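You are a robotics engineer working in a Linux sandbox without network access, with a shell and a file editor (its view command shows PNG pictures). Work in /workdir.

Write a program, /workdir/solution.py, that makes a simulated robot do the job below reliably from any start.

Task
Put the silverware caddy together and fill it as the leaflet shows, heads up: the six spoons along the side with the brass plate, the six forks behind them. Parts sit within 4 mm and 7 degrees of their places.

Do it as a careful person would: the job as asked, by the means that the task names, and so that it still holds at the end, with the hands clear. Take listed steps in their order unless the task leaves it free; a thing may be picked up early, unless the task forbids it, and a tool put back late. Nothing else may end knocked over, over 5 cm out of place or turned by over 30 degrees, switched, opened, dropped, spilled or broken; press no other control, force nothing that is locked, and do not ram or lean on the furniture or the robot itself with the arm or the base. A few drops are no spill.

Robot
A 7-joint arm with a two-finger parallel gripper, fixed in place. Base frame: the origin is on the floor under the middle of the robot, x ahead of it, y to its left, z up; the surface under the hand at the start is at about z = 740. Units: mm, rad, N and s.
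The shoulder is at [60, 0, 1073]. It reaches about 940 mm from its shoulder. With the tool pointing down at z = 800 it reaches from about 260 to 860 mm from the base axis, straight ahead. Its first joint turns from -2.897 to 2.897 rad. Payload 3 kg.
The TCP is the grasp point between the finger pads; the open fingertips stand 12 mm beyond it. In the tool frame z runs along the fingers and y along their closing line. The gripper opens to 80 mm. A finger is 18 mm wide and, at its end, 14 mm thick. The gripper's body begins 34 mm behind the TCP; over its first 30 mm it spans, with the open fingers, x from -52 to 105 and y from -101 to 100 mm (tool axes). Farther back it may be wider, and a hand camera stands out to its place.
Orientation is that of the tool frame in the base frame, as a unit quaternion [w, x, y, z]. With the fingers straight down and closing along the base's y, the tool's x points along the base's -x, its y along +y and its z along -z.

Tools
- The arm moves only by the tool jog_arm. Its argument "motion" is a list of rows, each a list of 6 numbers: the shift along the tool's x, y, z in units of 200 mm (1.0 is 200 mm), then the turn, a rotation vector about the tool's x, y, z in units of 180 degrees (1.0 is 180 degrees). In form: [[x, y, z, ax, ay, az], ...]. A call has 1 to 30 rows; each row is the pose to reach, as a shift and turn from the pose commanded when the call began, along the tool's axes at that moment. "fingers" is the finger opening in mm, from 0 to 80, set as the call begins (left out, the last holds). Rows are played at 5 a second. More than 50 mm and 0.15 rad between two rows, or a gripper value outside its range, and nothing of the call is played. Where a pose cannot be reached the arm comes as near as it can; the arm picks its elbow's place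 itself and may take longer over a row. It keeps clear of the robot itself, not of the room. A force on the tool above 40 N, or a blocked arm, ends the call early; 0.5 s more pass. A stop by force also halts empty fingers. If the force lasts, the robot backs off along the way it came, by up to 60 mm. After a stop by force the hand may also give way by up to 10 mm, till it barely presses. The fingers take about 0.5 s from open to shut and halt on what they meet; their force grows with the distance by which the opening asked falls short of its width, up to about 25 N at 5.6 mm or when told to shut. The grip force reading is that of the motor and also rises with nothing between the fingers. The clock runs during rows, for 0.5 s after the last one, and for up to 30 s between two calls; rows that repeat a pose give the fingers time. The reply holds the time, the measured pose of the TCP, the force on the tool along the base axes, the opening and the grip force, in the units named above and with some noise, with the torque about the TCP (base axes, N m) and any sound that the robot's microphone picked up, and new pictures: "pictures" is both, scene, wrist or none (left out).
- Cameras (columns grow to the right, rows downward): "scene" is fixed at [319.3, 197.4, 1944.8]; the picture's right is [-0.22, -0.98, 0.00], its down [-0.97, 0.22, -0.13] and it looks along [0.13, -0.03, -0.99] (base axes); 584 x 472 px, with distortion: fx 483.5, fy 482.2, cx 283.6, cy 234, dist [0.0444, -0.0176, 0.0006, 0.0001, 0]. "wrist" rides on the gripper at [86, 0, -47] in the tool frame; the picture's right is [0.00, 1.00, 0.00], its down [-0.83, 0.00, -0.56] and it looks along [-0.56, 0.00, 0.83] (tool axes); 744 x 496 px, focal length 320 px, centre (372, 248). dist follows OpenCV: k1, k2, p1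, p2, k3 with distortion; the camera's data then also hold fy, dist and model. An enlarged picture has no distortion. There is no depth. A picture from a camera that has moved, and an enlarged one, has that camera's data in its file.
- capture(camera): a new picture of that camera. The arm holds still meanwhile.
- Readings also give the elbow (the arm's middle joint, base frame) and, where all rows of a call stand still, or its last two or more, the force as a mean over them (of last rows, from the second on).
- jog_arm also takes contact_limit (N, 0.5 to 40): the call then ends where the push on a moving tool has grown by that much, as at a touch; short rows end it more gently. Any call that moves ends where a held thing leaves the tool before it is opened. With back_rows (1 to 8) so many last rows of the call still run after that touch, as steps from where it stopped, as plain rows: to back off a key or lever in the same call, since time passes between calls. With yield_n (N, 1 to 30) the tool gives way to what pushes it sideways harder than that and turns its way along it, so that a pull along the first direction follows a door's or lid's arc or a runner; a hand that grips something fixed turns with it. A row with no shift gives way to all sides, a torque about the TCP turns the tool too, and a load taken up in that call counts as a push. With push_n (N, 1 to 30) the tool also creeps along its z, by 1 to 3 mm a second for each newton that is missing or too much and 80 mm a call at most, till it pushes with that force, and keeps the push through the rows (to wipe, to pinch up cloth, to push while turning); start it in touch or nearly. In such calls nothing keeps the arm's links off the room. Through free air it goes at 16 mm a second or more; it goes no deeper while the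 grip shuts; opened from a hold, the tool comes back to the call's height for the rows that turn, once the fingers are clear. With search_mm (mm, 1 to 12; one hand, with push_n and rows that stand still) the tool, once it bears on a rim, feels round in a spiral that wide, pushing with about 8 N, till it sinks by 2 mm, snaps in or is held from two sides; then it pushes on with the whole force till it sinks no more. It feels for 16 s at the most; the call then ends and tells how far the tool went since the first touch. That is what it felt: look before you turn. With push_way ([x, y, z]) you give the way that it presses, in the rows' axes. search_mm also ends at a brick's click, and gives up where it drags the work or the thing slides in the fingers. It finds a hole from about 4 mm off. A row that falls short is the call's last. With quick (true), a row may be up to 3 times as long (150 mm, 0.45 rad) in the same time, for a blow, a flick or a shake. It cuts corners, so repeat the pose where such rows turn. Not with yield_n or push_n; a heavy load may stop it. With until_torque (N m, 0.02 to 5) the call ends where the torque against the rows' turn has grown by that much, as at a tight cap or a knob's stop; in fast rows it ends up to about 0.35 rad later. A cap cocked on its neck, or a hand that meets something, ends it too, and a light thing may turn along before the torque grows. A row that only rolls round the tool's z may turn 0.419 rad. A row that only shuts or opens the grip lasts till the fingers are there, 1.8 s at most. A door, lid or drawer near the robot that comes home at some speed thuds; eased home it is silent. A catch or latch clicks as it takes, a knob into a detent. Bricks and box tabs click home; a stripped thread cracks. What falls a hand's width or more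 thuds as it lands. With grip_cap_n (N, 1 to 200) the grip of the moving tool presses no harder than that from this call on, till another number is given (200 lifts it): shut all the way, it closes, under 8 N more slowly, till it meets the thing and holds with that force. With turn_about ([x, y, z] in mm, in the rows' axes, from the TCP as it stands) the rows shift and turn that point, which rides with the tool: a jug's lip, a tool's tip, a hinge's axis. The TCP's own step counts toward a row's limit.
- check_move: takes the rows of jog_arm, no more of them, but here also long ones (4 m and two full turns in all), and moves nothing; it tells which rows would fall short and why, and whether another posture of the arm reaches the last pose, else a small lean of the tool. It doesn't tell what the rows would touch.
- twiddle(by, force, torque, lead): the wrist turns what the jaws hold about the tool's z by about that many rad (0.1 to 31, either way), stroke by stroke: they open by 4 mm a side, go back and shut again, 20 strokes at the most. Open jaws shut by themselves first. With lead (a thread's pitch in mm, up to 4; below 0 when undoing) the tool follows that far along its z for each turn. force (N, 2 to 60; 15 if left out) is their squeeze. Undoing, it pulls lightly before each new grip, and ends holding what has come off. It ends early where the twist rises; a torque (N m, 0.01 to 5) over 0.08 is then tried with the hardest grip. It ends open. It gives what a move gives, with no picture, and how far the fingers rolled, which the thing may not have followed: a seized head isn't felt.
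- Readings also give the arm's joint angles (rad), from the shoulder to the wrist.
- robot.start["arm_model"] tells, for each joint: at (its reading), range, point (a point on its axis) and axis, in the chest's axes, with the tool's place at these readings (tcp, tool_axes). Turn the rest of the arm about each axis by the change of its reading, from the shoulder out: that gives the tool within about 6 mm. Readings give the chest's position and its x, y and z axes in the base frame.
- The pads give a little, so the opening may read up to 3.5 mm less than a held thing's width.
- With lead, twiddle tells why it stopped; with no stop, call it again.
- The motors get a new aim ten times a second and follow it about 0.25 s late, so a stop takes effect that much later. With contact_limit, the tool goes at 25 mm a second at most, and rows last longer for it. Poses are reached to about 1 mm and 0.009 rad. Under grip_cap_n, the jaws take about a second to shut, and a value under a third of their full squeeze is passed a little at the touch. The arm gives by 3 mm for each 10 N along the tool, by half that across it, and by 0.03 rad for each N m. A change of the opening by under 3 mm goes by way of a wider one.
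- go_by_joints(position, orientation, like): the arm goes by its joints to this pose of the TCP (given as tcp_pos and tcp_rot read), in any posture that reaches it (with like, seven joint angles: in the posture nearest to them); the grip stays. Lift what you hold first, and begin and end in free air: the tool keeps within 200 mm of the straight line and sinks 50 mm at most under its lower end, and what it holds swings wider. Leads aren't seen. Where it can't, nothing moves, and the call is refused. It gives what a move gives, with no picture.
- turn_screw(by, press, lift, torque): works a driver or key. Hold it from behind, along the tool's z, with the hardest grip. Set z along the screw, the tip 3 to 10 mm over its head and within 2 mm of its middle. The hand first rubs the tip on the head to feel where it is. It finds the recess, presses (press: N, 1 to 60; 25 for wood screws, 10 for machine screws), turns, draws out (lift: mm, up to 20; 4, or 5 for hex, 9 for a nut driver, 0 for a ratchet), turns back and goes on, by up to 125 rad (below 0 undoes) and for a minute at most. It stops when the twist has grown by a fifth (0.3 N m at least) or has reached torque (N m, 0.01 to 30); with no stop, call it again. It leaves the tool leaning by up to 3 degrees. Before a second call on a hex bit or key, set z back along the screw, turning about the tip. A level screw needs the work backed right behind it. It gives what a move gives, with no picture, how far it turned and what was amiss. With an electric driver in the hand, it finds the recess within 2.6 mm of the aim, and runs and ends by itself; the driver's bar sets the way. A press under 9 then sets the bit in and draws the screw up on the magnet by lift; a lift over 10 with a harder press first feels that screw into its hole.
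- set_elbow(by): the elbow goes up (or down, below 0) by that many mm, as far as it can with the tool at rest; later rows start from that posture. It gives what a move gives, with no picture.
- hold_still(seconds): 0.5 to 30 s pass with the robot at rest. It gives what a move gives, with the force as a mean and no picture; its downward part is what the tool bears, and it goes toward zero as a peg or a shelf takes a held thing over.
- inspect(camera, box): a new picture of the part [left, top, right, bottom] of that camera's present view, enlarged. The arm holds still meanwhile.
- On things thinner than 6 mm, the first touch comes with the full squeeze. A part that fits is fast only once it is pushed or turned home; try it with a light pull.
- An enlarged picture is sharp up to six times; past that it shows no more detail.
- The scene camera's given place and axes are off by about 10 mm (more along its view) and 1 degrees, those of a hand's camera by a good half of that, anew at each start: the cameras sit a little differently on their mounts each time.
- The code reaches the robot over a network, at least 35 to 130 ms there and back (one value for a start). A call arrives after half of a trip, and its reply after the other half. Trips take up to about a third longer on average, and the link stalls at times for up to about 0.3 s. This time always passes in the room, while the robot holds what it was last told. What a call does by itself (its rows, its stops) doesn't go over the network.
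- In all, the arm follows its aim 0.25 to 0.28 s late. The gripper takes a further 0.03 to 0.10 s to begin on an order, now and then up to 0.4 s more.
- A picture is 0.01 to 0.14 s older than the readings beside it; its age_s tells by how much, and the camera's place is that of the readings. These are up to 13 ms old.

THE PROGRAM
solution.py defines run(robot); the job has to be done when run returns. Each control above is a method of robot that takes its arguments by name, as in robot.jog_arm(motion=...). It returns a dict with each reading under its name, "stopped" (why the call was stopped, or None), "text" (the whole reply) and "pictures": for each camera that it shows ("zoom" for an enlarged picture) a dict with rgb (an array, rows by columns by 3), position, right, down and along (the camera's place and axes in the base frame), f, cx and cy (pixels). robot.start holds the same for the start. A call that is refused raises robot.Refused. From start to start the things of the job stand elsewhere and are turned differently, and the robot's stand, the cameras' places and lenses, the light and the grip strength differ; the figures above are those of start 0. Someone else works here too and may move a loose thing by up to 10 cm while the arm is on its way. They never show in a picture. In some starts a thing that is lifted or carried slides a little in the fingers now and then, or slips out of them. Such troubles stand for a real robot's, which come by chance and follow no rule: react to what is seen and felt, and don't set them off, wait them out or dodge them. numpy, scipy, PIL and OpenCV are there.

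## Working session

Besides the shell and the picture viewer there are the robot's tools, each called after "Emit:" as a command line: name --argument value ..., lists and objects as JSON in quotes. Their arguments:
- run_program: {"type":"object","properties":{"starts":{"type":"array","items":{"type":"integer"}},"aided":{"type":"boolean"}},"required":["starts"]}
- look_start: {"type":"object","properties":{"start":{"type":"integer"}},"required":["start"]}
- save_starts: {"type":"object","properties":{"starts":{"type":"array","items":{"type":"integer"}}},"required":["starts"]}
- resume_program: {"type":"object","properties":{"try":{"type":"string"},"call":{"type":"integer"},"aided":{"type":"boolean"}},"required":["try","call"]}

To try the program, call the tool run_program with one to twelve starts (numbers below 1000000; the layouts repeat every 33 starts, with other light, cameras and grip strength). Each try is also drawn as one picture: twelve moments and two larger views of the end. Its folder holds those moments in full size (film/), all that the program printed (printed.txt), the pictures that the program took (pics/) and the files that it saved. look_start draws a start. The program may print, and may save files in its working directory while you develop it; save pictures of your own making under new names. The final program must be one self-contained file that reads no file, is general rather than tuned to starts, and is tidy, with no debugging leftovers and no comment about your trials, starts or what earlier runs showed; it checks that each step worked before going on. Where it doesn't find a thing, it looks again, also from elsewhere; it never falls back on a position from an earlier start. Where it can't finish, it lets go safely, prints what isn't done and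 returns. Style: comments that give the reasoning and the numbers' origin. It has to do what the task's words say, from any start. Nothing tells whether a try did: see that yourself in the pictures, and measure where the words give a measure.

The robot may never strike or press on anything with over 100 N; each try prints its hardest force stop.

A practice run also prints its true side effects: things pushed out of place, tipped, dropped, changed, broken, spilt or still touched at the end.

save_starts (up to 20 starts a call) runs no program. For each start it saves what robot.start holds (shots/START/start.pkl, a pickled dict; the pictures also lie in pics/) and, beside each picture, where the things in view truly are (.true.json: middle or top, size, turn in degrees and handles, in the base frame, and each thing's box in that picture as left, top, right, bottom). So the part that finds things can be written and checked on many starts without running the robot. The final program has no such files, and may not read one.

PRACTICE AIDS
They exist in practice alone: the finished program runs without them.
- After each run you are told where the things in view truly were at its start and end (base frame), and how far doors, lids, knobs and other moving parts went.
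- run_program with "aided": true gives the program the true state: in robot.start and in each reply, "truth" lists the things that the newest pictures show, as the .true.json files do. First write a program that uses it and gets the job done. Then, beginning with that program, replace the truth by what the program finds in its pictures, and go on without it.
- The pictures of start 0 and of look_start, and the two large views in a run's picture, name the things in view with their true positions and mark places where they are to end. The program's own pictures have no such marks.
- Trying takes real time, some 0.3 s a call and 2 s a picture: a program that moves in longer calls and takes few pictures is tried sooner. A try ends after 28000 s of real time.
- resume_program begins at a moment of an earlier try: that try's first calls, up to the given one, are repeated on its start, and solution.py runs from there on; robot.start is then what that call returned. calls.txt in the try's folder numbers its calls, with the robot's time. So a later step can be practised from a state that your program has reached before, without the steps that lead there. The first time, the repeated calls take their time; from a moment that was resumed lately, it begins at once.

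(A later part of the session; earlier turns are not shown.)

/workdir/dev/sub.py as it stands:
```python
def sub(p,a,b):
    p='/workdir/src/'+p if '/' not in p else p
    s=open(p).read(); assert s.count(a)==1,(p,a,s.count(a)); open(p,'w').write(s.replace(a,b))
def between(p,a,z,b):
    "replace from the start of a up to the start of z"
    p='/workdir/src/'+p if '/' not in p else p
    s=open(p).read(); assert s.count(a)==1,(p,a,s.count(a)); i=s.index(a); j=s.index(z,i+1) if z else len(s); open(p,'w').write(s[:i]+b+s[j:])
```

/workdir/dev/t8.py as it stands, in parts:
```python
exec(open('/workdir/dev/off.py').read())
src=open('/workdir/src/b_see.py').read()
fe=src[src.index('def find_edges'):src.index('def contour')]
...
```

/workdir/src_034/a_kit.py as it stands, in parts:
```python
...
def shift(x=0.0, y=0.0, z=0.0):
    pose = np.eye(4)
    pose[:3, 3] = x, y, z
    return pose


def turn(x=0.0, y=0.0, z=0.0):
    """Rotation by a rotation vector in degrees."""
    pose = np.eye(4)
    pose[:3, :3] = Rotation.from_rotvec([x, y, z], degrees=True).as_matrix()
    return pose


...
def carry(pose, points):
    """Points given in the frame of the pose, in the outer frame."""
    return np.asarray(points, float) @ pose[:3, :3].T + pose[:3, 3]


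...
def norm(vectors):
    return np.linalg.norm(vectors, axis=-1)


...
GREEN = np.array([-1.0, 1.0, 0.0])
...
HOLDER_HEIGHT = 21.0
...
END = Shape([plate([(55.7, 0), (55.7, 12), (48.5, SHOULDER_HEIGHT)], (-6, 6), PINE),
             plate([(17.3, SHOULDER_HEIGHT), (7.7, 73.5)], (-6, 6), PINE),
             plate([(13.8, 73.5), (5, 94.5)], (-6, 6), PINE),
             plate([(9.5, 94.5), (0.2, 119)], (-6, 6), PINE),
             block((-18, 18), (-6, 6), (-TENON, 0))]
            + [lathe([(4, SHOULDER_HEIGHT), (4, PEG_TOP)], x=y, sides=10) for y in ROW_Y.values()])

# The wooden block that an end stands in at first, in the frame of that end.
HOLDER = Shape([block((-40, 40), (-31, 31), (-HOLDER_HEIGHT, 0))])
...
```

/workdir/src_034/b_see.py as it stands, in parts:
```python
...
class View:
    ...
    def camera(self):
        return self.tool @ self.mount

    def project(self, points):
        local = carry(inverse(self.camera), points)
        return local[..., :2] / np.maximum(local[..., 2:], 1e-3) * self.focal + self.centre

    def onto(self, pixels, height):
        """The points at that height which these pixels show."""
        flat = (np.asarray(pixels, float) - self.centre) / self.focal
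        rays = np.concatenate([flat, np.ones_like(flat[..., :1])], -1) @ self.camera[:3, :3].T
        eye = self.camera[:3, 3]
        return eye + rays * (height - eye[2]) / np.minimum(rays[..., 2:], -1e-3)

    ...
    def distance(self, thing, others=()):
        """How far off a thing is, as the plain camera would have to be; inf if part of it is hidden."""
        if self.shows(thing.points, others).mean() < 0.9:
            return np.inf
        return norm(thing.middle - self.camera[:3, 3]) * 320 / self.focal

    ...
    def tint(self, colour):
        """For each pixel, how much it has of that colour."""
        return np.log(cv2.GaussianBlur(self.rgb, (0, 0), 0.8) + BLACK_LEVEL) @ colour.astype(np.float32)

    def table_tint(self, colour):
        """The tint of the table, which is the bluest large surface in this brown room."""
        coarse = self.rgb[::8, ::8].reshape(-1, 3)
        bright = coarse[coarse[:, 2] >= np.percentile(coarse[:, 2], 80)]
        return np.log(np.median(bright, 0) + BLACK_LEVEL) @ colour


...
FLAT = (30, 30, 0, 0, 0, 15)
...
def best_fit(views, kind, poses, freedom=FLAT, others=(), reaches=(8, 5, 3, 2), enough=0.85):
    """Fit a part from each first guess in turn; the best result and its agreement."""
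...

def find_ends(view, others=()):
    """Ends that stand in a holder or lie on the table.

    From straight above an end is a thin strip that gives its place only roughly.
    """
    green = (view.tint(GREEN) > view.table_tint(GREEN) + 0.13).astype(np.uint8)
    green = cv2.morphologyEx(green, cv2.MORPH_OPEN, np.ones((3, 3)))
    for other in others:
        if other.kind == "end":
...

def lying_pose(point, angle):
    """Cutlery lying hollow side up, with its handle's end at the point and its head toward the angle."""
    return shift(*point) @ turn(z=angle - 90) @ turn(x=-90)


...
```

```bash
cd /workdir; cat src/f_job.py
```

```text
# ---------------------------------------------------------------- the job

SOCKET_TO_RAIL = SOCKET_DEPTH + SHOULDER_HEIGHT + RAIL_THICKNESS

# 90 mm up the tree, an end's tip stays 5 mm short of the gripper's body.
END_GRIPS = [tool_pose([0, 0, 90], yaw) for yaw in (0, 180)]

# A head is taken by its flat faces this far from the handle's end, which keeps
# the gripper's body 5 mm over the tips of the others. There the faces lean
# toward the hollow side by so many degrees, and are so far apart.
HEAD_HEIGHT = {"fork": 167.0, "spoon": 165.0}
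HEAD_SLOPE = {"fork": 11.3, "spoon": 3.1}
HEAD_THICKNESS = {"fork": 3.2, "spoon": 7.5}


def head_grips(kind):
    """The tool's two poses on the head of a standing piece, in the piece's frame."""
    return [shift(0, 0.5, HEAD_HEIGHT[kind]) @ turn(x=HEAD_SLOPE[kind]) @ tool_pose([0, 0, 0], yaw) for yaw in (0, 180)]


def handle_grip(along, yaw=180, lean=0.0):
    """The tool's pose on the handle of a lying piece, in the piece's frame; at 180 the camera is over the head."""
    return inverse(LYING) @ low_grip(along, yaw, lean)


def topmost(place):
    """The highest pose that the tool takes over a place, in the base's frame."""
    kind = place[0]
    if kind in CUTLERY:
        return raised(seat_of(place) @ head_grips(kind)[0], SOCKET_TO_RAIL + 22)
    return raised(seat_of(place) @ (END_GRIPS[0] if kind == "end" else low_grip(0, 0)), 50)


def pulled(x, pull, spread):
    """How a slab moves that is pulled along y at this x, if it bears on the table that far from its middle."""
    return shift(y=pull * spread ** 2 / (spread ** 2 + x ** 2)) @ turn(z=np.degrees(pull * x / (spread ** 2 + x ** 2)))


def ranked(options, merit, least=-np.inf):
    """The options with more than the least merit, the best first."""
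    scored = sorted(((merit(option), option) for option in options), key=lambda pair: -pair[0])
    return [option for worth, option in scored if worth > least]


class Job(Hands):
    """The steps of the leaflet."""

    def __init__(self, robot):
        super().__init__(robot)
        self.origin = None      # the base's pose as it was first found
        self.hole = None        # the place where each piece of cutlery is first stood up
        self.tried = []         # the ways in which the hand has reached for a far piece since the last one went in
        self.mishaps = Trouble, robot.Refused

    def plan_pull(self):
        """Where along the base to pull, and how far along its y, if some place on it is beyond the arm's reach."""
        arm, base = self.arm, self.base
        farthest = min(PLACES, key=lambda place: arm.slack(base.pose @ topmost(place)))
        lacking = 12 - arm.slack(base.pose @ topmost(farthest))
        print("lacking", lacking, farthest)  #DBG
        if lacking < 0:
            return None
        inward = np.sign(carry(inverse(base.pose), arm.shoulder)[1])
        for side in (-1, 1):
            self.take_in(self.look_at(carry(base.pose, [side * 130, inward * 100, 0]), 340.0))
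        ends = [self.find_again(thing) for thing in list(self.loose) if thing.kind == "end"]
        points = np.vstack([self.obstacles(base)] + [Thing("holder", end.pose).points for end in ends])

        def harmless(x, pull):
            # It bears somewhere between evenly and on its corners alone.
            poses = [base.pose @ pulled(x, pull, spread) for spread in (95, 175)]
            return all(gap(np.array([[BASE.low, BASE.high]]), pose, points) > 6
                       and norm((pose - self.origin)[:3, 3]) < 45
                       and abs(wrap(heading(pose[:3, 0]) - heading(self.origin[:3, 0]))) < 25 for pose in poses)

        options = itertools.product(np.arange(min(lacking + 4, 25), 3, -4), np.sign(farthest[1]) * np.array([90, 45, 0]))
        return next(((x, inward * pull) for pull, x in options
                     if harmless(x, inward * pull) and self.hook(x, inward) is not None), None)

    def hook(self, x, inward):
        """The tool's pose with the fingertips down behind the base, or None if the arm is too short for that.

        Past 25 degrees of lean the camera would rest on the base.
        """
        point = carry(self.base.pose, [x, -inward * (BASE.high[1] + 24), 2])
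        poses = [tool_pose(point, self.arm.bearing(point), lean) for lean in range(0, 26, 5)]
        return next((pose for pose in poses if self.room([pose, raised(pose, 30)], 3, slack=5.0) > 2), None)

    def draw_near(self):
        """Slide the base in until all of it is in reach, but by under 5 cm and 30 degrees; it takes some 15 N."""
        if self.origin is None:
            self.origin = self.base.pose
        while plan := self.plan_pull():
            x, pull = plan
            hook, way = self.hook(x, np.sign(pull)), np.sign(pull) * self.base.pose[:3, 1]
            self.travel(raised(hook, 30), opening=3)
            if self.arm.touch(hook, stride=3.0) or not self.arm.touch(shift(*22 * way) @ hook):
                raise Trouble("the base was not felt where it was seen")
            print("pull", x, pull, carry(inverse(self.base.pose), self.arm.pose[:3, 3]))  #DBG
            self.base = None
            # Under that force the arm gives and the leaning fingers ride up, which loses some 8 mm.
            self.arm.move(shift(*(abs(pull) + 8) * way) @ self.arm.aim, stride=2.0)
            print("pulled", self.arm.reading["contact_force"], self.arm.pose[:3, 3] - self.arm.aim[:3, 3])  #DBG
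            self.arm.move(shift(*-12 * way) @ self.arm.aim)
            self.arm.move(self.within_reach(raised(self.arm.aim, 150)))
            self.calibrate()

    def fetch(self, place, awkward=lambda thing: False):
        """Choose a loose part for the place, the handiest and nearest, and measure it afresh."""
        kind, point = place[0], carry(self.base.pose, seat_of(place)[:3, 3])
        if self.arm.twisted():
            self.rest()
        for _ in HOLES_X:
            things = self.search(kind)
            thing = self.find_again(min(things, key=lambda thing: (awkward(thing), norm(thing.middle - point))))
            # From afar a fork may have passed for a spoon.
            if thing.kind == kind:
                return thing
        raise Trouble(f"what looked like a {kind} is none")

    def choose(self, thing, place, grips, opening, penalty=lambda grip: 0.0):
        """The grip, and the way round in its seat, that leave the hand the most room at both ends of the trip."""
        def poses_of(option):
            grip, seat = option
            return [thing.pose @ grip, self.base.pose @ seat @ grip]

        def merit(option):
            poses = poses_of(option)
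            room = self.room(poses + [raised(pose, 50) for pose in poses], opening, thing)
            # More than 5 mm of room is no better; then the hand should turn little.
            return min(room, 5) - penalty(option[0]) - sum(abs(self.arm.swivel(pose) - 20) for pose in poses) / 500

        options = itertools.product(grips, [seat_of(place) @ turn(z=way) for way in (0, 180)])
        best = max(options, key=merit)
        if merit(best) < -3:
            raise Trouble(f"there is no room for the hand at the {thing.kind}")
        print("choose", merit(best), best[0][:3, 3], *map(self.arm.swivel, poses_of(best)))  #DBG
        return best

    def fit_end(self, place):
        end = self.fetch(place)
        grip, seat = self.choose(end, place, END_GRIPS, 40)
        self.grasp(end, grip, 40, 12)
        if not any(holder.overlaps(Thing("holder", end.pose)) for holder in self.holders):
            self.holders.append(Thing("holder", end.pose))
        self.arm.move(raised(self.arm.aim, TENON + 12), stride=6.0, picture=True)
        self.measure_held()
        # Held by its tip alone, it would swing at every touch.
        if carry(self.held.pose, [0, 0, 90])[2] > 10:
            self.let_down(end.pose)
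            raise Trouble("the end slid down between the fingers")
        self.insert(seat, TENON)
        self.release(50)
        self.confirm(place)

    def fit_rail(self, place):
        rail = self.fetch(place)
        # Off the middle the hand keeps clear of the ends, but the rail's weight then twists at the grip.
        grips = [low_grip(x, yaw) for x in range(-99, 100, 11) for yaw in (0, 180)]
        grip, seat = self.choose(rail, place, grips, 42, lambda grip: abs(grip[0, 3]) / 50)
        self.grasp(rail, grip, 42, 30)
        self.vacated.append(rail)
        self.arm.move(raised(self.arm.aim, 30), stride=10.0)
        self.insert(seat, PEG_TOP - SHOULDER_HEIGHT)
        self.release(50)
        self.confirm(place)

    def confirm(self, place):
        """See that a part is in its place."""
        thing = Thing(place[0], self.base.pose @ seat_of(place))
        view = self.look_at(thing.middle, 260.0, None, 28, 0)
        before = thing.pose  #DBG
        share, _ = fit([view], thing, (1, 1, 0, 0, 0, 0.3), others=self.caddy(), reaches=(3, 2))
        print("confirm", place, share, (thing.pose - before)[:3, 3])  #DBG
        if share < 0.5:
            raise Trouble(f"the {thing.kind} is not to be seen in its place")
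        self.fitted.append(place)

    # ------------------------------------------------------------ cutlery

    def staging(self, kind, hole, grip):
        """How well a level hand can stand a piece in this hole, and the piece's pose on the base for that.

        The hand comes from the piece's hollow side, so turning the piece in
        its hole chooses the hand's direction.
        """
        def merit(seat):
            goal = self.base.pose @ seat @ grip
            room = self.room([raised(goal, height) for height in (10, 50, SOCKET_TO_RAIL + 15)], 24)
            return min(room, 8) + min(self.arm.offline(goal), 350) / 50

        seat = max((seat_of((kind, *hole[1:])) @ turn(z=angle) for angle in range(0, 360, 8)), key=merit)
        return merit(seat), seat

    def choose_hole(self):
        """The corner hole that suits a level hand best; of equals, the nearest."""
        def merit(hole):
            radius = self.arm.radius(carry(self.base.pose, seat_of(hole)[:3, 3]))
            return self.staging(hole[0], hole, handle_grip(90))[0] - radius / 100

        return max((hole for hole in HOLES if abs(hole[1]) == max(HOLES_X)), key=merit)

    def lifting_grip(self, piece, but=None):
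        """The grip with which a lying piece can be stood up, or None if it lies out of reach for that.

        The fingers have to stay above the rail, so they go on the top of the
        handle; and the camera has to end up on top, so it is over the head.
        """
        for along, lean in ((90, 10), (90, 0), (85, 0)):
            pose = piece.pose @ handle_grip(along, lean=lean)
            if self.room([pose, raised(pose, 40)], 24, but or piece) > 1:
                return handle_grip(along, lean=lean)
        return None

    def spots(self, piece):
        """Where on cleared table the piece could lie and be taken up properly; the least change first."""
        spots = []
        for old in self.vacated:
            along = heading(old.pose[:3, 0 if old.kind == "rail" else 2])
            for way in (along, along + 180):
                end = np.append(old.middle[:2], self.table + HANDLE_RADIUS) - 95 * direction(way)
                spots.append(Thing(piece.kind, lying_pose(end, way)))
        outline, points = np.array([[piece.shape.low, piece.shape.high]]), self.obstacles(piece)
        spots = [spot for spot in spots
                 if gap(outline, spot.pose, points) > 10 and self.lifting_grip(spot, piece) is not None]
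        # Last come those at which the last joint is near its end.
        return sorted(spots, key=lambda spot: (
            self.arm.swivel(spot.pose @ handle_grip(90)) > 205,
            norm(spot.middle - piece.middle) + angle_between(spot.pose[:3, 2], piece.pose[:3, 2])))

    def bring_near(self, piece):
        """Lay a piece down on a place that has been cleared, where the hand can take it up properly.

        The hand reaches farther when it leans outward and takes the handle
        near its end. If the piece lies across that way, the hand comes askew,
        and the fingers turn the piece as they shut. Toward the camera it can
        lean by 20 degrees before that nears the table, away from it by 40.
        """
        def merit(option):
            along, yaw, lean, skew = option
            pose = askew(piece.pose @ handle_grip(along, yaw, lean), skew)
            room = self.room([pose, raised(pose, 40)], 24 + 0.65 * abs(skew), piece, slack=3.0)
            ease = 2 * min(room, 2.5) + min(self.arm.slack(pose), 12) / 4
            doubt = abs(lean) / 30 + abs(skew) / 25 + 2 * self.tried.count((yaw, lean))
            return -np.inf if room < 0 else ease + along / 60 - doubt

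        spots = self.spots(piece)
        options = itertools.product((80, 50, 20, 10), (0, 180), (0, 10, 20, -15, -30, -40), (0, -20, 20, -40, 40))
        for (along, yaw, lean, skew), spot in itertools.product(ranked(options, merit), spots):
            goal = spot.pose @ handle_grip(along, yaw, lean)
            if self.room([goal, raised(goal, 40)], 24, piece) > 2:
                break
        else:
            raise Trouble(f"the {piece.kind} cannot be brought within reach")
        self.tried.append((yaw, lean))
        print("bring near", piece.middle, "to", spot.middle, along, yaw, lean, skew)  #DBG
        self.grasp(piece, handle_grip(along, yaw, lean), 24 + 0.65 * abs(skew), 2 * HANDLE_RADIUS, skew)
        self.arm.move(raised(self.arm.aim, 25), stride=10.0)
        return self.find_again(self.set_down(spot.pose))

    def stand_up(self, place):
        """Take a lying piece by its handle and stand it in the hole that serves for this."""
        kind = place[0]
        piece = self.fetch(place, lambda thing: self.lifting_grip(thing) is None)
        grip = self.lifting_grip(piece)
        if grip is None:
            piece = self.bring_near(piece)
            grip = self.lifting_grip(piece)
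        if grip is None:
            raise Trouble(f"there is no room for the hand at the {kind}")
        _, seat = self.staging(kind, self.hole, grip)
        print("stand", kind, piece.middle, grip[:3, 3], heading(seat[:3, 0]))  #DBG
        self.arm.raise_elbow()
        self.grasp(piece, grip, 24, 2 * HANDLE_RADIUS)
        self.vacated.append(piece)
        self.arm.move(raised(self.arm.aim, 25), stride=10.0)
        # The fingers stop 5 mm over the rail, with the handle's end well inside its socket.
        self.insert(seat, SOCKET_TO_RAIL, lambda: max(93 - carry(inverse(self.held.pose), [0, 0, 6])[2], 1),
                    -70 * (self.base.pose @ seat)[:3, 1])
        self.staged = kind, seat
        self.release(40)

    def examine_staged(self):
        """See the kind and the turn of the piece that was stood up; one that has fallen may have lain face down."""
        piece = self.caddy()[-1]
        point = carry(piece.pose, [0, 0, 130])
        views = [self.look_at(point, 150.0, self.arm.bearing(point) + turned, 38, 12) for turned in (-40, 40)]
        if {shows_handle(view, piece.pose, self.caddy()) for view in views} - {None} == {False}:
            self.staged = None
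            raise Trouble(f"the {piece.kind} does not stand in its hole")
        kind, angle = identify(views, piece, self.caddy()[:-1])
        self.staged = kind, self.staged[1] @ turn(z=angle)
        return self.caddy()[-1]

    def move_over(self):
        """Take the piece that was stood up by its head, and set it in its place facing the brass."""
        arm, piece = self.arm, self.examine_staged()
        place = next((place for place in self.to_do() if place[0] == piece.kind), None)
        if place is None:
            raise Trouble(f"there is no place left for a {piece.kind}")
        seat = seat_of(place)

        def merit(grip):
            return -max(abs(arm.swivel(pose @ grip) - np.mean(arm.SWIVEL)) for pose in (piece.pose, self.base.pose @ seat))

        grip = max(head_grips(piece.kind), key=merit)
        self.grasp(piece, grip, 34, HEAD_THICKNESS[piece.kind] + 2)
        print("pinch", merit(grip), arm.reading["contact_force"], arm.reading["torque"], np.degrees(arm.reading["joint angles"]).round())  #DBG
        self.staged = None
        arm.move(raised(arm.aim, SOCKET_TO_RAIL + 22), stride=8.0)
        self.lower_into(seat)
        self.fitted.append(place)
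        self.release(45, 14)
        self.take_stock([place])
        if place not in self.fitted:
            raise Trouble(f"the {piece.kind} is not to be seen in its place")

    def lower_into(self, seat):
        """Lower a piece that hangs by its head, measuring it midway between two holes on the row's empty side."""
        self.insert(seat, SOCKET_TO_RAIL, lambda: 1.0, 22 * np.sign(self.hole[1]) * self.base.pose[:3, 0])

    # ------------------------------------------------------------ the whole

    def to_do(self):
        """The places that lack their part, in the order in which they get it.

        Each row is filled toward the hole where pieces are stood up, so that
        the hand finds that corner free; the hole itself has to come last.
        """
        places = [place for place in PLACES if place not in self.fitted]
        if self.hole and all(place[0] in CUTLERY for place in places):
            places.sort(key=lambda place: (place == self.hole, place[0] != "fork", -abs(place[1] - self.hole[1])))
        return places

    def step(self):
        """Do the next thing that the state of the caddy calls for."""
        place = self.to_do()[0]
        if self.base is None:
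            self.calibrate()
        elif place[0] == "end":
            if not self.fitted:
                self.draw_near()
            self.fit_end(place)
        elif place[0] == "rail":
            self.fit_rail(place)
        elif self.hole is None:
            self.hole = self.choose_hole()
        elif self.staged:
            self.move_over()
        else:
            self.stand_up(place)

    def empty_hand(self):
        """Put whatever is still held back where it was taken from, and draw the hand back."""
        arm = self.arm
        arm.play([arm.aim] * 2)
        if not self.held or arm.opening < EMPTY:
            self.release(40)
        elif self.held.kind in CUTLERY and self.taken.pose[2, 2] > 0.9:
            seat = inverse(self.base.pose) @ self.taken.pose
            self.lower_into(seat)
            self.staged = self.held.kind, seat
            self.release(45, 14)
        else:
            arm.move(self.within_reach(raised(arm.aim, 25)), stride=8.0)
            self.set_down(self.taken.pose)

    def recover(self):
        """After any trouble, get back to an empty hand and a true idea of the caddy."""
        self.empty_hand()
        self.rest()
        if self.base:
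            self.check_base()
        # A piece that slips may fall into a hole.
        if self.hole and not self.staged:
            self.take_stock([hole for hole in HOLES if hole not in self.fitted])

    def work(self):
        """Take step after step; a step that fails is tried afresh, till eight in a row have failed."""
        failures, troubled = 0, False
        while self.to_do() and failures < 8:
            done = len(self.fitted)
            try:
                if troubled:
                    self.recover()
                troubled = False
                self.step()
            except self.mishaps as trouble:
                print(f"Trouble: {trouble}.")
                self.debug_trouble()  #DBG
                failures, troubled = failures + 1, True
            if len(self.fitted) > done:
                failures, self.tried = 0, []
                self.debug_fitted()  #DBG

    def leave(self):
        """Let go of anything still held, take a last look at the caddy and draw the hand back."""
        try:
            if self.held:
                self.empty_hand()
            if self.hole:
                self.take_stock(HOLES)
            self.rest()
        except self.mishaps as trouble:
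            print(f"Trouble: {trouble}.")
            # A part that cannot be put back is lowered till it bears, so that it does not fall.
            if self.held:
                self.arm.play(between(self.arm.aim, raised(self.arm.aim, self.table - self.arm.aim[2, 3]), 4.0),
                              contact_limit=3.0)
            self.arm.play([self.arm.aim] * 3, fingers=float(min(self.arm.opening + 12, 80)))
            self.arm.play(between(self.arm.aim, self.within_reach(self.arm.aim @ shift(z=-80)), 15.0))


def run(robot):
    job = Job(robot)
    job.work()
    job.leave()
    for kind, x, y in job.to_do():
        print(f"Not done: the {kind} at x = {x:.0f}, y = {y:.0f} on the base.")
    if not job.to_do():
        print("The caddy is built and filled.")
```

```bash
cd /workdir; cat dev/build.sh dev/main.py dev/main2.py dev/wrap.py dev/off.py dev/t37.py dev/drop.py dev/x6.py dev/x7.py dev/sub.py
```

```text
#!/bin/bash
# dev/build.sh [experiment.py]  : dev build;  dev/build.sh final : the clean program
cd /workdir
if [ "$1" = final ]; then cat src/*.py | grep -v '#DBG' > solution.py
else cat src/*.py dev/wrap.py ${1:-dev/main.py} > solution.py; fi
python3 -m py_compile solution.py && wc -l solution.py; rm -rf __pycache__
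_run = run; _Job = Job
def run(robot):
    global _t0, Job; _t0 = _time.time()
    robot = Proxy(robot); b = _Job(robot); _state.update(job=b, spy='truth' in robot.start); Job = lambda r: b
    try:
        _run(robot)
        builtins.print('left:', b.to_do(), 't', _state['t'])
    except Exception: print(traceback.format_exc()); builtins.print('EXC')
_run = run; _Job = Job
def run(robot):
    global _t0, Job; _t0 = _time.time()
    robot = Proxy(robot); b = _Job(robot); _state.update(job=b, spy='truth' in robot.start); Job = lambda r: b
    full = b.to_do; b.to_do = lambda: [p for p in full() if p[0] not in CUTLERY]
    try:
        _run(robot)
        builtins.print('left:', b.to_do(), 't', _state['t'])
    except Exception: print(traceback.format_exc()); builtins.print('EXC')


# ======== dev wrapper ========
import pickle, builtins, os, traceback, time as _time
np.set_printoptions(precision=2, suppress=True, linewidth=200)
_out = open('out.txt', 'w'); _state = {'n': 0, 't': 0}
def print(*a, **k):
    builtins.print('[%d %.0fs]' % (_state['n'], _state['t']), *[round(float(x), 2) if isinstance(x, (float, np.floating)) else x for x in a], file=_out, flush=True)
class Proxy:
    def __init__(s, robot): s._r = robot; s.start = robot.start; s.Refused = robot.Refused; s.log = open('calls.log', 'w'); s.truth = None
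    def __getattr__(s, name):
        f = getattr(s._r, name)
        def call(**kw):
            job = _state.get('job'); spy = job is not None and _state.get('spy') and job.held and name == 'jog_arm' and 'fingers' not in kw and len(kw['motion']) > 2
            if spy: kw['pictures'] = 'wrist'
            r = f(**kw); _state['n'] += 1; _state['t'] = r.get('time', _state['t'])
            if 'truth' in r: s.truth = r['truth']
            builtins.print(_state['n'], name, len(kw.get('motion', [])), {k: v for k, v in kw.items() if k != 'motion'}, '->', r.get('time'), r.get('tcp_pos'), r.get('tcp_rot'), 'F', r.get('mean force', r.get('contact_force')), 'T', r.get('torque'), 'w', r.get('width'), r.get('grip_force'), 'J', np.degrees(r.get('joint angles', [])).round(), (r.get('stopped') or '')[:70], {k: v for k, v in r.items() if k not in _KNOWN} or '', file=s.log, flush=True)
            if spy and 'truth' in r:
                w, x, y, z = r['tcp_rot']; T = shift(*r['tcp_pos']); T[:3, :3] = Rotation.from_quat([x, y, z, w]).as_matrix(); t = Thing(job.held.kind, T @ job.held.pose)
                L = sorted(truth_near(s, t.kind, t.middle, 300), key=lambda e: norm(e[1] - t.middle))
                if L: print('   spy', t.kind, 'off', (T[:3, :3].T @ (L[0][1] - t.middle)).round(0), 'tilt', L[0][3], round(angle_between(t.pose[:3, 2], UP)), 'yaw', L[0][2], round(heading(t.pose[:3, 0])), 'w', r['width'])
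            return r
        return call
_KNOWN={'stopped','text','time','tcp_pos','tcp_rot','contact_force','mean force','torque','width','grip_force','joint angles','elbow',"joints allow a turn about the tool's z of",'chest position','chest axes','pictures','truth'}
_view = Bench.last_view
def _logged_view(self):
    v = _view(self); picture = self.arm.reading['pictures']['wrist']
    os.makedirs('views', exist_ok=True)
    pickle.dump(dict(picture={k: picture[k] for k in ('f', 'cx', 'cy')}, png=cv2.imencode('.png', np.asarray(picture['rgb'])[..., ::-1])[1], tool=v.tool, opening=self.arm.opening, mount=self.mount, table=self.table, ncaddy=len(self.caddy()),
                     things=[(t.kind, t.pose) for t in self.things()], load=[(t.kind, t.pose) for t in ([Thing(self.held.kind, self.arm.pose @ self.held.pose)] if self.held else [])], truth=self.arm.robot.truth), open('views/%04d.pkl' % _state['n'], 'wb'))
    return v
Bench.last_view = _logged_view
def _pack(x):
    if isinstance(x, Thing): return ('THING', dict(x.__dict__))
    if isinstance(x, list): return [_pack(y) for y in x]
    return x
def _unpack(x):
    if isinstance(x, tuple) and x and isinstance(x[0], str) and x[0] == 'THING':
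        t = Thing.__new__(Thing); t.__dict__.update(x[1]); return t
    if isinstance(x, list): return [_unpack(y) for y in x]
    return x
def checkpoint(job):
    os.makedirs('state', exist_ok=True)
    d = {k: _pack(v) for k, v in job.__dict__.items() if k != 'arm'}
    pickle.dump((d, job.arm.aim, job.arm.shoulder, _state['n'], job.arm.robot.start['pictures']['wrist']), open('state/%04d.pkl' % _state['n'], 'wb')); print('checkpoint')
def restore(cls, robot, path):
    d, aim, shoulder, n, pic = pickle.load(open(path, 'rb'))
    robot.start = dict(robot.start); robot.start.setdefault('arm_model', {'point': [0, [60, 0, 0]]}); robot.start['pictures'] = {'wrist': pic}
    job = cls(robot); job.__dict__.update({k: _unpack(v) for k, v in d.items()}); job.arm.aim = aim; job.arm.shoulder = shoulder; _state['n'] = n
    return job
def truth_near(robot, name, point, radius=120):
    t = robot.truth or []; t = t['things'] if isinstance(t, dict) else t
    return [(x['name'].split()[-1], x['centre'], x['yaw'], x['tilt']) for x in t if name in x['name'] and norm(np.array(x['centre']) - point) < radius]
def _trouble(self):
    try:
        self.arm.play([self.arm.aim], picture=True); self.last_view()
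        k = self.held.kind if self.held else self.to_do()[0][0]
        print('   truth', truth_near(self.arm.robot, k, self.arm.pose[:3, 3], 250), 'tcp', self.arm.pose[:3, 3])
    except Exception: print(traceback.format_exc())
def _fitted(self):
    t = self.caddy()[-1]
    print('FITTED', self.fitted[-1], truth_near(self.arm.robot, t.kind, t.middle, 25), t.middle, heading(self.base.pose[:3, 0]), 'real %.0f cpu %.0f' % (_time.time() - _t0, _time.process_time()))
Job.debug_trouble = _trouble; Job.debug_fitted = _fitted
# offline helpers: loads the source parts into one namespace
import glob,pickle,sys,time
import numpy as np
for f in sorted(glob.glob('/workdir/src/*.py')): exec(compile(open(f).read(),f,'exec'))
np.set_printoptions(precision=2,suppress=True,linewidth=170)
def tpose(r):
    w,x,y,z=r['tcp_rot']; T=shift(*r['tcp_pos']); T[:3,:3]=Rotation.from_quat([x,y,z,w]).as_matrix(); return T
def loadlog(run): return pickle.load(open(f'/workdir/runs/{run}/log.pkl','rb'))
def wviews(L,mount=None): return [View(r['pictures']['wrist'],tpose(r),r['width'],NOMINAL_MOUNT if mount is None else mount,740) for r in L if 'tcp_pos' in r and 'wrist' in r.get('pictures',{})]
def alltruth(L):
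    d={}
    for r in L:
        t=r.get('truth',[]); t=t['things'] if isinstance(t,dict) else t
        for x in t: d[(x['name'],tuple(x['centre']))]=x
    return list(d.values())
def draw(view,things,scale=1,label=None):
    im=cv2.resize(np.clip(view.rgb,0,255).astype(np.uint8),None,fx=scale,fy=scale,interpolation=cv2.INTER_CUBIC)
    for t in things:
        P=[contour(view,s,t.pose)[0] for s in t.shape.solids]+[carry(t.pose,t.shape.rims[:,0])]
        col={'fork':(0,255,255),'spoon':(255,0,255)}.get(t.kind,(255,255,0))
        for p in view.project(np.vstack(P)):
            if abs(p).max()<3000: cv2.circle(im,tuple(int(round(v*16)) for v in (p+.5)*scale-.5),8,col,-1,cv2.LINE_AA,4)
    if label: cv2.putText(im,label,(4,14),0,.5,(0,255,0),1)
    return im
def sheet(ims,cols,name='/workdir/dev/m.png',scale=1):
    h=max(i.shape[0] for i in ims); w=max(i.shape[1] for i in ims)
    W=np.zeros((h*((len(ims)+cols-1)//cols),w*cols,3),np.uint8)
    for k,i in enumerate(ims): W[(k//cols)*h:(k//cols)*h+i.shape[0],(k%cols)*w:(k%cols)*w+i.shape[1]]=i
    cv2.imwrite(name,cv2.resize(W,None,fx=scale,fy=scale,interpolation=cv2.INTER_AREA)[...,::-1])
def loadview(run,n):
    d=pickle.load(open(f'/workdir/runs/{run}/views/{int(n):04d}.pkl','rb'))
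    v=View(dict(d['picture'],rgb=cv2.imdecode(d['png'],1)[...,::-1]),d['tool'],d['opening'],d['mount'],d['table'])
    v.opening=d["opening"]; v.ncaddy=d.get("ncaddy",5); v.things=[Thing(*t) for t in d["things"]]; v.load=[Thing(*t) for t in d['load']]; v.truth=d['truth']; v.n=int(n); return v
def viewlist(run): return sorted(int(f[-8:-4]) for f in glob.glob(f'/workdir/runs/{run}/views/*.pkl'))
__name__='x'
exec(open('/workdir/dev/lay.py').read())
import re,os,collections
part=int(sys.argv[1]); C=collections.Counter(); t0=time.time(); bad=[]; cpu=0
runs=[d for d in sorted(glob.glob('runs/02[458]_start*')+glob.glob('runs/03[1-9]_start*')) if os.path.exists(d+'/views')]
for d in runs[part::2]:
    run=d[5:]; S=int(run.split('start')[1])%33; out=open(d+'/out.txt').read()
    if 'pull' in out: continue
    m=re.search(r'\[(\d+) \d+s\] table',out); g=re.search(r'\[(\d+) \d+s\] last look end',out)
    if not m: continue
    ends=[t for t in layout(S).loose if t.kind=='end']
    for n in viewlist(run):
        if not int(m[1])<n<(int(g[1]) if g else 45): continue
        v=loadview(run,n); base=v.things[:1]; c=time.time(); F=find_ends(v,base); cpu+=time.time()-c; C['views']+=1
        for e in ends:
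            whole=v.distance(e,base+[o for o in ends if o is not e])<np.inf; part_=v.shows(e.points).mean()>.5
            near=[f for f in F if norm((f.middle-e.middle)[:2])<55]; k='whole' if whole else 'part' if part_ else 'out'
            if not near: r='missed'
            else:
                f=near[0]; err=norm(f.middle-e.middle); a=abs(wrap(heading(f.pose[:3,0])-heading(e.pose[:3,0]),180))
                r=('measured' if f.distance<np.inf else 'glimpsed')+(' lying' if f.pose[2,2]<.5 else '')+(' ok' if err<4 and a<4 else ' rough' if err<25 and a<25 else ' bad')
            C[k,r]+=1
            if k=='whole' and r!='measured ok' or r.startswith('measured') and not r.endswith('ok'): bad.append((run,n,k,r,near and (round(err),round(a),getattr(f,'scores',0))))
        for f in F:
            if all(norm((f.middle-e.middle)[:2])>=55 for e in ends): C['false',f.distance<np.inf]+=1; bad.append((run,n,'false',f.middle.round()))
for k in sorted(C,key=str): print(k,C[k])
for b in bad: print(*b)
print('cpu per view',cpu/C['views'])
import random
def arm_drop(j, kinds, rng):
    """test only: lets go of the next held part of these kinds somewhere on its way"""
    a = j.arm; follow = a.follow
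    def f(poses, **o):
        if j.held and kinds and j.held.kind == kinds[0] and o.get('picture') and len(poses) > 6:
            kinds.pop(0); k = rng.randrange(1, len(poses)); follow(poses[:k]); print('DROP', j.held.kind, k, len(poses), (a.pose @ j.held.pose)[:3, 3])
            a.play(poses[k:k + 3], fingers=a.opening + 8); a.play([a.aim] * 3, fingers=0.0)
            raise Trouble('the move was stopped in row 1: the held thing left the tool')
        return follow(poses, **o)
    a.follow = f
import random
def arm_drop(j, kinds, rng):
    """test only: lets go of the next held part of these kinds somewhere on its way"""
    a = j.arm; follow = a.follow
    def f(poses, **o):
        if j.held and kinds and j.held.kind == kinds[0] and o.get('picture') and len(poses) > 6:
            kinds.pop(0); k = rng.randrange(1, len(poses)); follow(poses[:k]); print('DROP', j.held.kind, k, len(poses), (a.pose @ j.held.pose)[:3, 3])
            a.play(poses[k:k + 3], fingers=a.opening + 8); a.play([a.aim] * 3, fingers=0.0)
            raise Trouble('the move was stopped in row 1: the held thing left the tool')
        return follow(poses, **o)
    a.follow = f
def run(robot):
    robot = Proxy(robot); j = Job(robot); a = j.arm; rng = random.Random()
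    try:
        j.calibrate(); arm_drop(j, ['end', 'end'], rng)
        t = a.around(a.bearing(j.base.middle), a.radius(j.base.middle) - 140, 790)
        j.take_in(j.look_at(t, 300.0, None, 35, 12))
        for place in PLACES[:2]:
            try: j.fit_end(place)
            except Trouble as e: print(e)
            p = a.pose[:3, 3].copy(); p[2] = 760; j.held = None; keep = list(j.loose)
            for turned in (0, 45, -45): j.look_at(p, 300.0, a.bearing(p) + turned, 20, -3)
            print('REST', truth_near(robot, 'end', p, 400))
    except Exception: print(traceback.format_exc())
import random
def arm_drop(j, kinds, rng):
    """test only: lets go of the next held part of these kinds somewhere on its way"""
    a = j.arm; follow = a.follow
    def f(poses, **o):
        if j.held and kinds and j.held.kind == kinds[0] and o.get('picture') and len(poses) > 6:
            kinds.pop(0); k = rng.randrange(1, len(poses)); follow(poses[:k]); print('DROP', j.held.kind, k, len(poses), (a.pose @ j.held.pose)[:3, 3])
            a.play(poses[k:k + 3], fingers=a.opening + 8); a.play([a.aim] * 3, fingers=0.0)
            raise Trouble('the move was stopped in row 1: the held thing left the tool')
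        return follow(poses, **o)
    a.follow = f
def run(robot):
    robot = Proxy(robot); j = Job(robot); a = j.arm; rng = random.Random()
    try:
        j.calibrate()
        t = a.around(a.bearing(j.base.middle), a.radius(j.base.middle) - 140, 790)
        j.take_in(j.look_at(t, 300.0, None, 35, 12))
        for place in PLACES[:2]:
            for _ in range(2):
                try: j.fit_end(place); break
                except Trouble as e: print(e); j.recover()
        first = rng.random() < .5
        for place in PLACES[2:4]:
            if first or place == PLACES[3]: arm_drop(j, ['rail'], rng)
            try: j.fit_rail(place); continue
            except Trouble as e: print(e)
            if not j.held: continue
            p = (a.pose @ j.held.pose)[:3, 3].copy(); p[2] = 770; j.held = None
            a.move(j.within_reach(raised(a.aim, 60)))
            for turned in (0, 45, -45): j.look_at(p, 340.0, a.bearing(p) + turned, 20, -3)
            print('REST', truth_near(robot, 'rail', p, 400)); j.rest()
    except Exception: print(traceback.format_exc())
def sub(p,a,b):
    p='/workdir/src/'+p if '/' not in p else p
    s=open(p).read(); assert s.count(a)==1,(p,a,s.count(a)); open(p,'w').write(s.replace(a,b))
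def between(p,a,z,b):
    "replace from the start of a up to the start of z"
    p='/workdir/src/'+p if '/' not in p else p
    s=open(p).read(); assert s.count(a)==1,(p,a,s.count(a)); i=s.index(a); j=s.index(z,i+1) if z else len(s); open(p,'w').write(s[:i]+b+s[j:])
```

```bash
cd /workdir; cat dev/lay.py dev/show.py; cat runs/035_start134/out.txt | head -40; ls runs/035_start134/views
```

```text
exec(open('/workdir/dev/off.py').read())
import json
class Fake:
    Refused=KeyboardInterrupt
    def __init__(s,st): s.start=st
def layout(S):
    st=pickle.load(open(f'/workdir/shots/{S}/start.pkl','rb')); T={}
    for f in glob.glob(f'/workdir/shots/{S}/**/*.true.json',recursive=True):
        t=json.load(open(f)); t=t['things'] if isinstance(t,dict) else t
        for x in t: T[(x['name'],tuple(x['centre']))]=x
    j=Job(Fake(st))
    for x in T.values():
        k=x['name'].split()[-1]; c=np.array(x['centre'],float)
        if k=='base': j.base=Thing(k,shift(*c+[0,0,13])@turn(z=x['yaw']))
        elif k=='end': j.loose.append(Thing(k,shift(*c-[0,0,52])@turn(z=x['yaw'])))
        elif k=='rail': j.loose.append(Thing(k,shift(*c-[0,0,6])@turn(z=x['yaw'])))
        elif k in CUTLERY: j.loose.append(Thing(k,lying_pose(np.append(c[:2],747.5)-direction(x['yaw']+90)*(95 if k=='fork' else 92.5),x['yaw']+90)))
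    return j
if __name__=='__main__' and len(sys.argv)==1:
    ims=[]
    for S in range(22):
        j=layout(S); a=j.arm; b=a.bearing(j.base.middle); K=inverse(shift(*a.shoulder)@turn(z=b))
        im=np.full((270,500,3),255,np.uint8); P=lambda p:tuple((np.array([250,400])-carry(K,p)[[1,0]]*0.38).astype(int).tolist())
        for r in (747,790,853): cv2.circle(im,(250,400),int(r*.38),(200,200,200))
        for t in j.things():
            for s in t.shape.solids: cv2.fillConvexPoly(im,cv2.convexHull(np.array([P(p) for p in carry(t.pose,s.corners)])),{'fork':(0,150,150),'spoon':(200,0,200),'base':(60,60,60),'end':(0,150,0),'rail':(200,150,50)}[t.kind])
        cv2.putText(im,str(S),(4,14),0,.5,(255,0,0)); ims.append(im)
        print(S,[sum(t.kind==k for t in j.loose) for k in ('end','rail','fork','spoon')],'base r %.0f yaw %.0f'%(a.radius(j.base.middle),wrap(heading(j.base.pose[:3,1])-b)),'handle r',sorted(int(a.radius(carry(t.pose,[0,0,20]))) for t in j.loose if t.kind in CUTLERY)[-3:],'shoulder z %.0f'%a.shoulder[2])
    sheet(ims,4,scale=0.7)
# show.py run cols scale n1 n2 ... (prefix n with ~ for no overlay)
exec(open('/workdir/dev/off.py').read())
run=sys.argv[1]; ims=[]
for a in sys.argv[4:]:
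    if ':' in a: run,a=a.split(':')
    v=loadview(run,a.lstrip('~')); ims.append(draw(v,[] if a[0]=='~' else v.things+v.load,label=run+' '+a))
sheet(ims,int(sys.argv[2]),scale=float(sys.argv[3]))
[8 34s] calib 0.94 0.88 [559.82 534.21 766.  ] 133.99
[8 34s] brass [0.97 0.17]
[11 44s] table 0.2
[12 45s] lacking -29.67 ('rail', 0.0, 34.0)
[17 68s] Trouble: the end is not where it was.
[18 72s]    truth [('end', [429.0, 474.0, 813.0], -78.0, 0), ('end', [482.0, 344.0, 813.0], -73.0, 0)] tcp [387.9 487.6 979.3]
[24 84s] base 0.94 [0.26 0.64 0.  ]
[24 84s] lacking -29.67 ('rail', 0.0, 34.0)
[29 106s] Trouble: the end is not where it was.
[30 109s]    truth [] tcp [ 678.5 -484.   915.5]
[37 127s] base 0.94 [0.28 0.28 0.  ]
[37 127s] lacking -29.67 ('rail', 0.0, 34.0)
[42 149s] Trouble: the end is not where it was.
[43 152s]    truth [] tcp [ 509.6 -683.1  977.5]
[50 171s] base 0.94 [0.02 0.24 0.  ]
[50 171s] lacking -29.67 ('rail', 0.0, 34.0)
[55 196s] Trouble: the end is not where it was.
[56 199s]    truth [('end', [429.0, 474.0, 813.0], -78.0, 0), ('end', [482.0, 344.0, 813.0], -73.0, 0)] tcp [388.4 489.7 979.8]
[62 212s] base 0.94 [0.05 0.1  0.  ]
[62 212s] lacking -29.67 ('rail', 0.0, 34.0)
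[67 231s] Trouble: the end is not where it was.
[68 233s]    truth [] tcp [ 674.2 -487.3  914.8]
[75 251s] base 0.94 [0.16 0.22 0.  ]
[75 251s] lacking -29.67 ('rail', 0.0, 34.0)
[79 271s] Trouble: the end is not where it was.
[80 274s]    truth [] tcp [ 803.1 -302.3  975.7]
[87 291s] base 0.94 [0.24 0.22 0.  ]
[87 291s] lacking -29.67 ('rail', 0.0, 34.0)
[91 303s] Trouble: the end is not where it was.
[92 306s]    truth [('end', [429.0, 474.0, 813.0], -78.0, 0)] tcp [626.5 534.  914.5]
[98 319s] base 0.94 [0.3  0.24 0.  ]
[98 319s] lacking -29.67 ('rail', 0.0, 34.0)
[102 337s] Trouble: the end is not where it was.
[103 340s]    truth [('end', [482.0, 344.0, 813.0], -73.0, 0)] tcp [665.7 298.4 975.6]
[105 346s] Not done: the end at x = -147, y = 0 on the base.
[105 346s] Not done: the end at x = 147, y = 0 on the base.
[105 346s] Not done: the rail at x = 0, y = 34 on the base.
[105 346s] Not done: the rail at x = 0, y = -34 on the base.
0001.pkl
0002.pkl
0003.pkl
0004.pkl
0005.pkl
0006.pkl
0007.pkl
0008.pkl
0013.pkl
0014.pkl
0015.pkl
0016.pkl
0017.pkl
0018.pkl
0024.pkl
0026.pkl
0027.pkl
0028.pkl
0029.pkl
0030.pkl
0037.pkl
0039.pkl
0040.pkl
0041.pkl
0042.pkl
0043.pkl
0050.pkl
0051.pkl
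0052.pkl
0053.pkl
0054.pkl
0055.pkl
0056.pkl
0062.pkl
0064.pkl
0065.pkl
0066.pkl
0067.pkl
0068.pkl
0075.pkl
0076.pkl
0077.pkl
0078.pkl
0079.pkl
0080.pkl
0087.pkl
0088.pkl
0089.pkl
0090.pkl
0091.pkl
0092.pkl
0098.pkl
0099.pkl
0100.pkl
0101.pkl
0102.pkl
0103.pkl
```

```bash
cd /workdir; python3 dev/show.py 035_start134 3 0.66 ~13 ~14 ~15 ~16 ~26 ~27
```

```text
(no output)
```

View /workdir/dev/m.png

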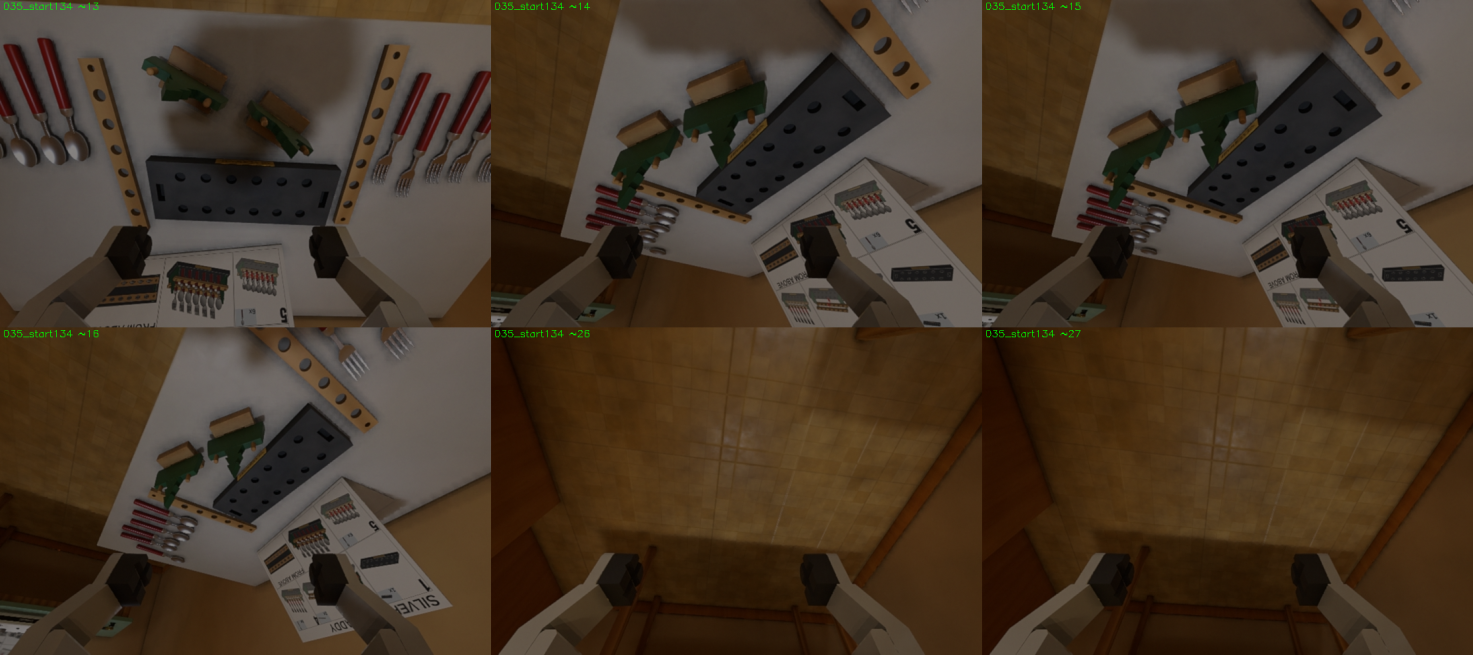

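```bash
cd /workdir; cat > dev/p1.py <<'EOF'
exec(open('/workdir/dev/sub.py').read())
between('b_see.py','def find_ends(view, others=()):','def lying_pose(','''def green_map(view, others):
    """1 where the picture is green, -1 where it is not, 0 where a finger or a known end is in the way."""
    marks = np.where(view.tint(GREEN) > view.table_tint(GREEN) + 0.13, 1, -1).astype(np.float32)
    for pose, shape in [(view.tool, view.fingers)] + [(other.pose, END) for other in others if other.kind == "end"]:
        for solid in shape.solids:
            pixels = np.clip(view.project(carry(pose, solid.corners)), -5000, 5000)
            outline = cv2.convexHull(pixels.round().astype(np.int32))
            cv2.fillConvexPoly(marks, outline, 0)
            cv2.polylines(marks, [outline], True, 0, 7)
    return cv2.GaussianBlur(marks, (0, 0), 1.5)


def green_covered(views, maps, turns, places):
    """For each pose of an end: the green that it covers less the rest that it covers, and all that it covers."""
    points, normals = np.einsum("nij,skj->snki", turns.as_matrix(), END_SKIN)
    points += places[:, None]
    gain = area = 0
    for view, marks in zip(views, maps):
        sight = view.camera[:3, 3] - points
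        size = np.maximum((sight * normals).sum(-1), 0) / norm(sight) ** 3
        gain += (size * map_coordinates(marks, view.project(points).T[::-1], order=1).T).sum(1)
        area += size.sum(1)
    return gain, area


def guess_end(views, others, middle):
    """Poses for an end near the middle that cover the most green, best first; none if there is too little green.

    Many poses are strewn over the green, standing and lying, and the better
    ones climb by random steps. One picture cannot tell height from distance,
    so it only moves them over the table; two let them rise and tilt as well.
    """
    maps, chance = [green_map(view, others) for view in views], np.random.default_rng(0)
    pixels = np.argwhere(maps[0] > 0.8)[:, ::-1]
    pixels = pixels[norm(views[0].onto(pixels, views[0].table + 50) - middle) < 400]
    if len(pixels) < 100:
        return []
    lying, free = np.arange(2000) % 2, len(views) > 1
    heights = views[0].table + np.where(lying, 6, HOLDER_HEIGHT + END_CENTRE[2]) + free * chance.uniform(-6, 30, 2000)
    places = views[0].onto(chance.choice(pixels, 2000), heights[:, None])
    turns = Rotation.from_euler("xz", np.column_stack([90 * lying, chance.uniform(0, 360, 2000)]), degrees=True)
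    for count, stride in zip((100, 100, 60, 60, 40, 40, 20, 20, 20, 20, 10), np.geomspace(12, 1.5, 11)):
        gain, area = green_covered(views, maps, turns, places)
        if len(gain) == 2000:
            best = np.argsort(-gain)[:count]
        else:
            best = gain.reshape(-1, 16).argmax(1) + np.arange(0, len(gain), 16)
            best = best[np.argsort(-gain[best])[:count]]
        poses = [shift(*places[k]) @ turn(*turns[k].as_rotvec(degrees=True)) @ shift(*-END_CENTRE)
                 for k in best[:10] if gain[k] > 0.4 * area[k]]
        guess_end.q = gain[best[0]] / area[best[0]]  #DBG
        steps = chance.normal(0, stride, (count, 16, 6)) * [1, 1, free, free, free, 1] * np.linspace(0, 1, 16)[:, None]
        steps, best = steps.reshape(-1, 6), best.repeat(16)
        places, turns = places[best] + steps[:, :3], Rotation.from_rotvec(steps[:, 3:], degrees=True) * turns[best]
    return poses


def find_ends(views, others, middle):
    """The ends near the middle that are not among the others, however they stand or lie.

    From straight above an end is a thin strip that gives its place only roughly.
    """
    found = []
    while len(found) + sum(other.kind == "end" for other in others) < 2:
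        guesses = guess_end(views, others + found, middle)
        if not guesses:
            break
        freedom = (10,) * 6 if len(views) > 1 else FLAT
        thing, share = best_fit(views, "end", guesses[:5], freedom, others + found, (10, 6, 4, 3, 2), enough=0.8)
        thing.scores = np.array([share, guess_end.q])  #DBG
        if share > 0.7:
            thing.distance = min(view.distance(thing, others + found) for view in views)
        else:
            thing.pose = guesses[0]
        found.append(thing)
    return found


''')
sub('a_kit.py','''# The wooden block that an end''','''END_CENTRE = np.array([0, 0, 36.0])     # of its green face


def skin(solids, centre, spacing=8.0):
    """Points all over the faces and edges of flat solids, counted from a centre, and their normals.

    Each normal is as long as the area that its point stands for.
    """
    rows = []
    for solid in solids:
        for x, z in itertools.product(np.arange(-60, 61, spacing), np.arange(spacing / 2, 120, spacing)):
            if (solid.faces @ [x, 0, z, 1] < 0).all():
                rows += [[(x, 6 * side, z), (0, side * spacing ** 2, 0)] for side in (-1, 1)]
    return rows


# The wooden block that an end''')
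EOF
echo
```

```text
(no output)
```

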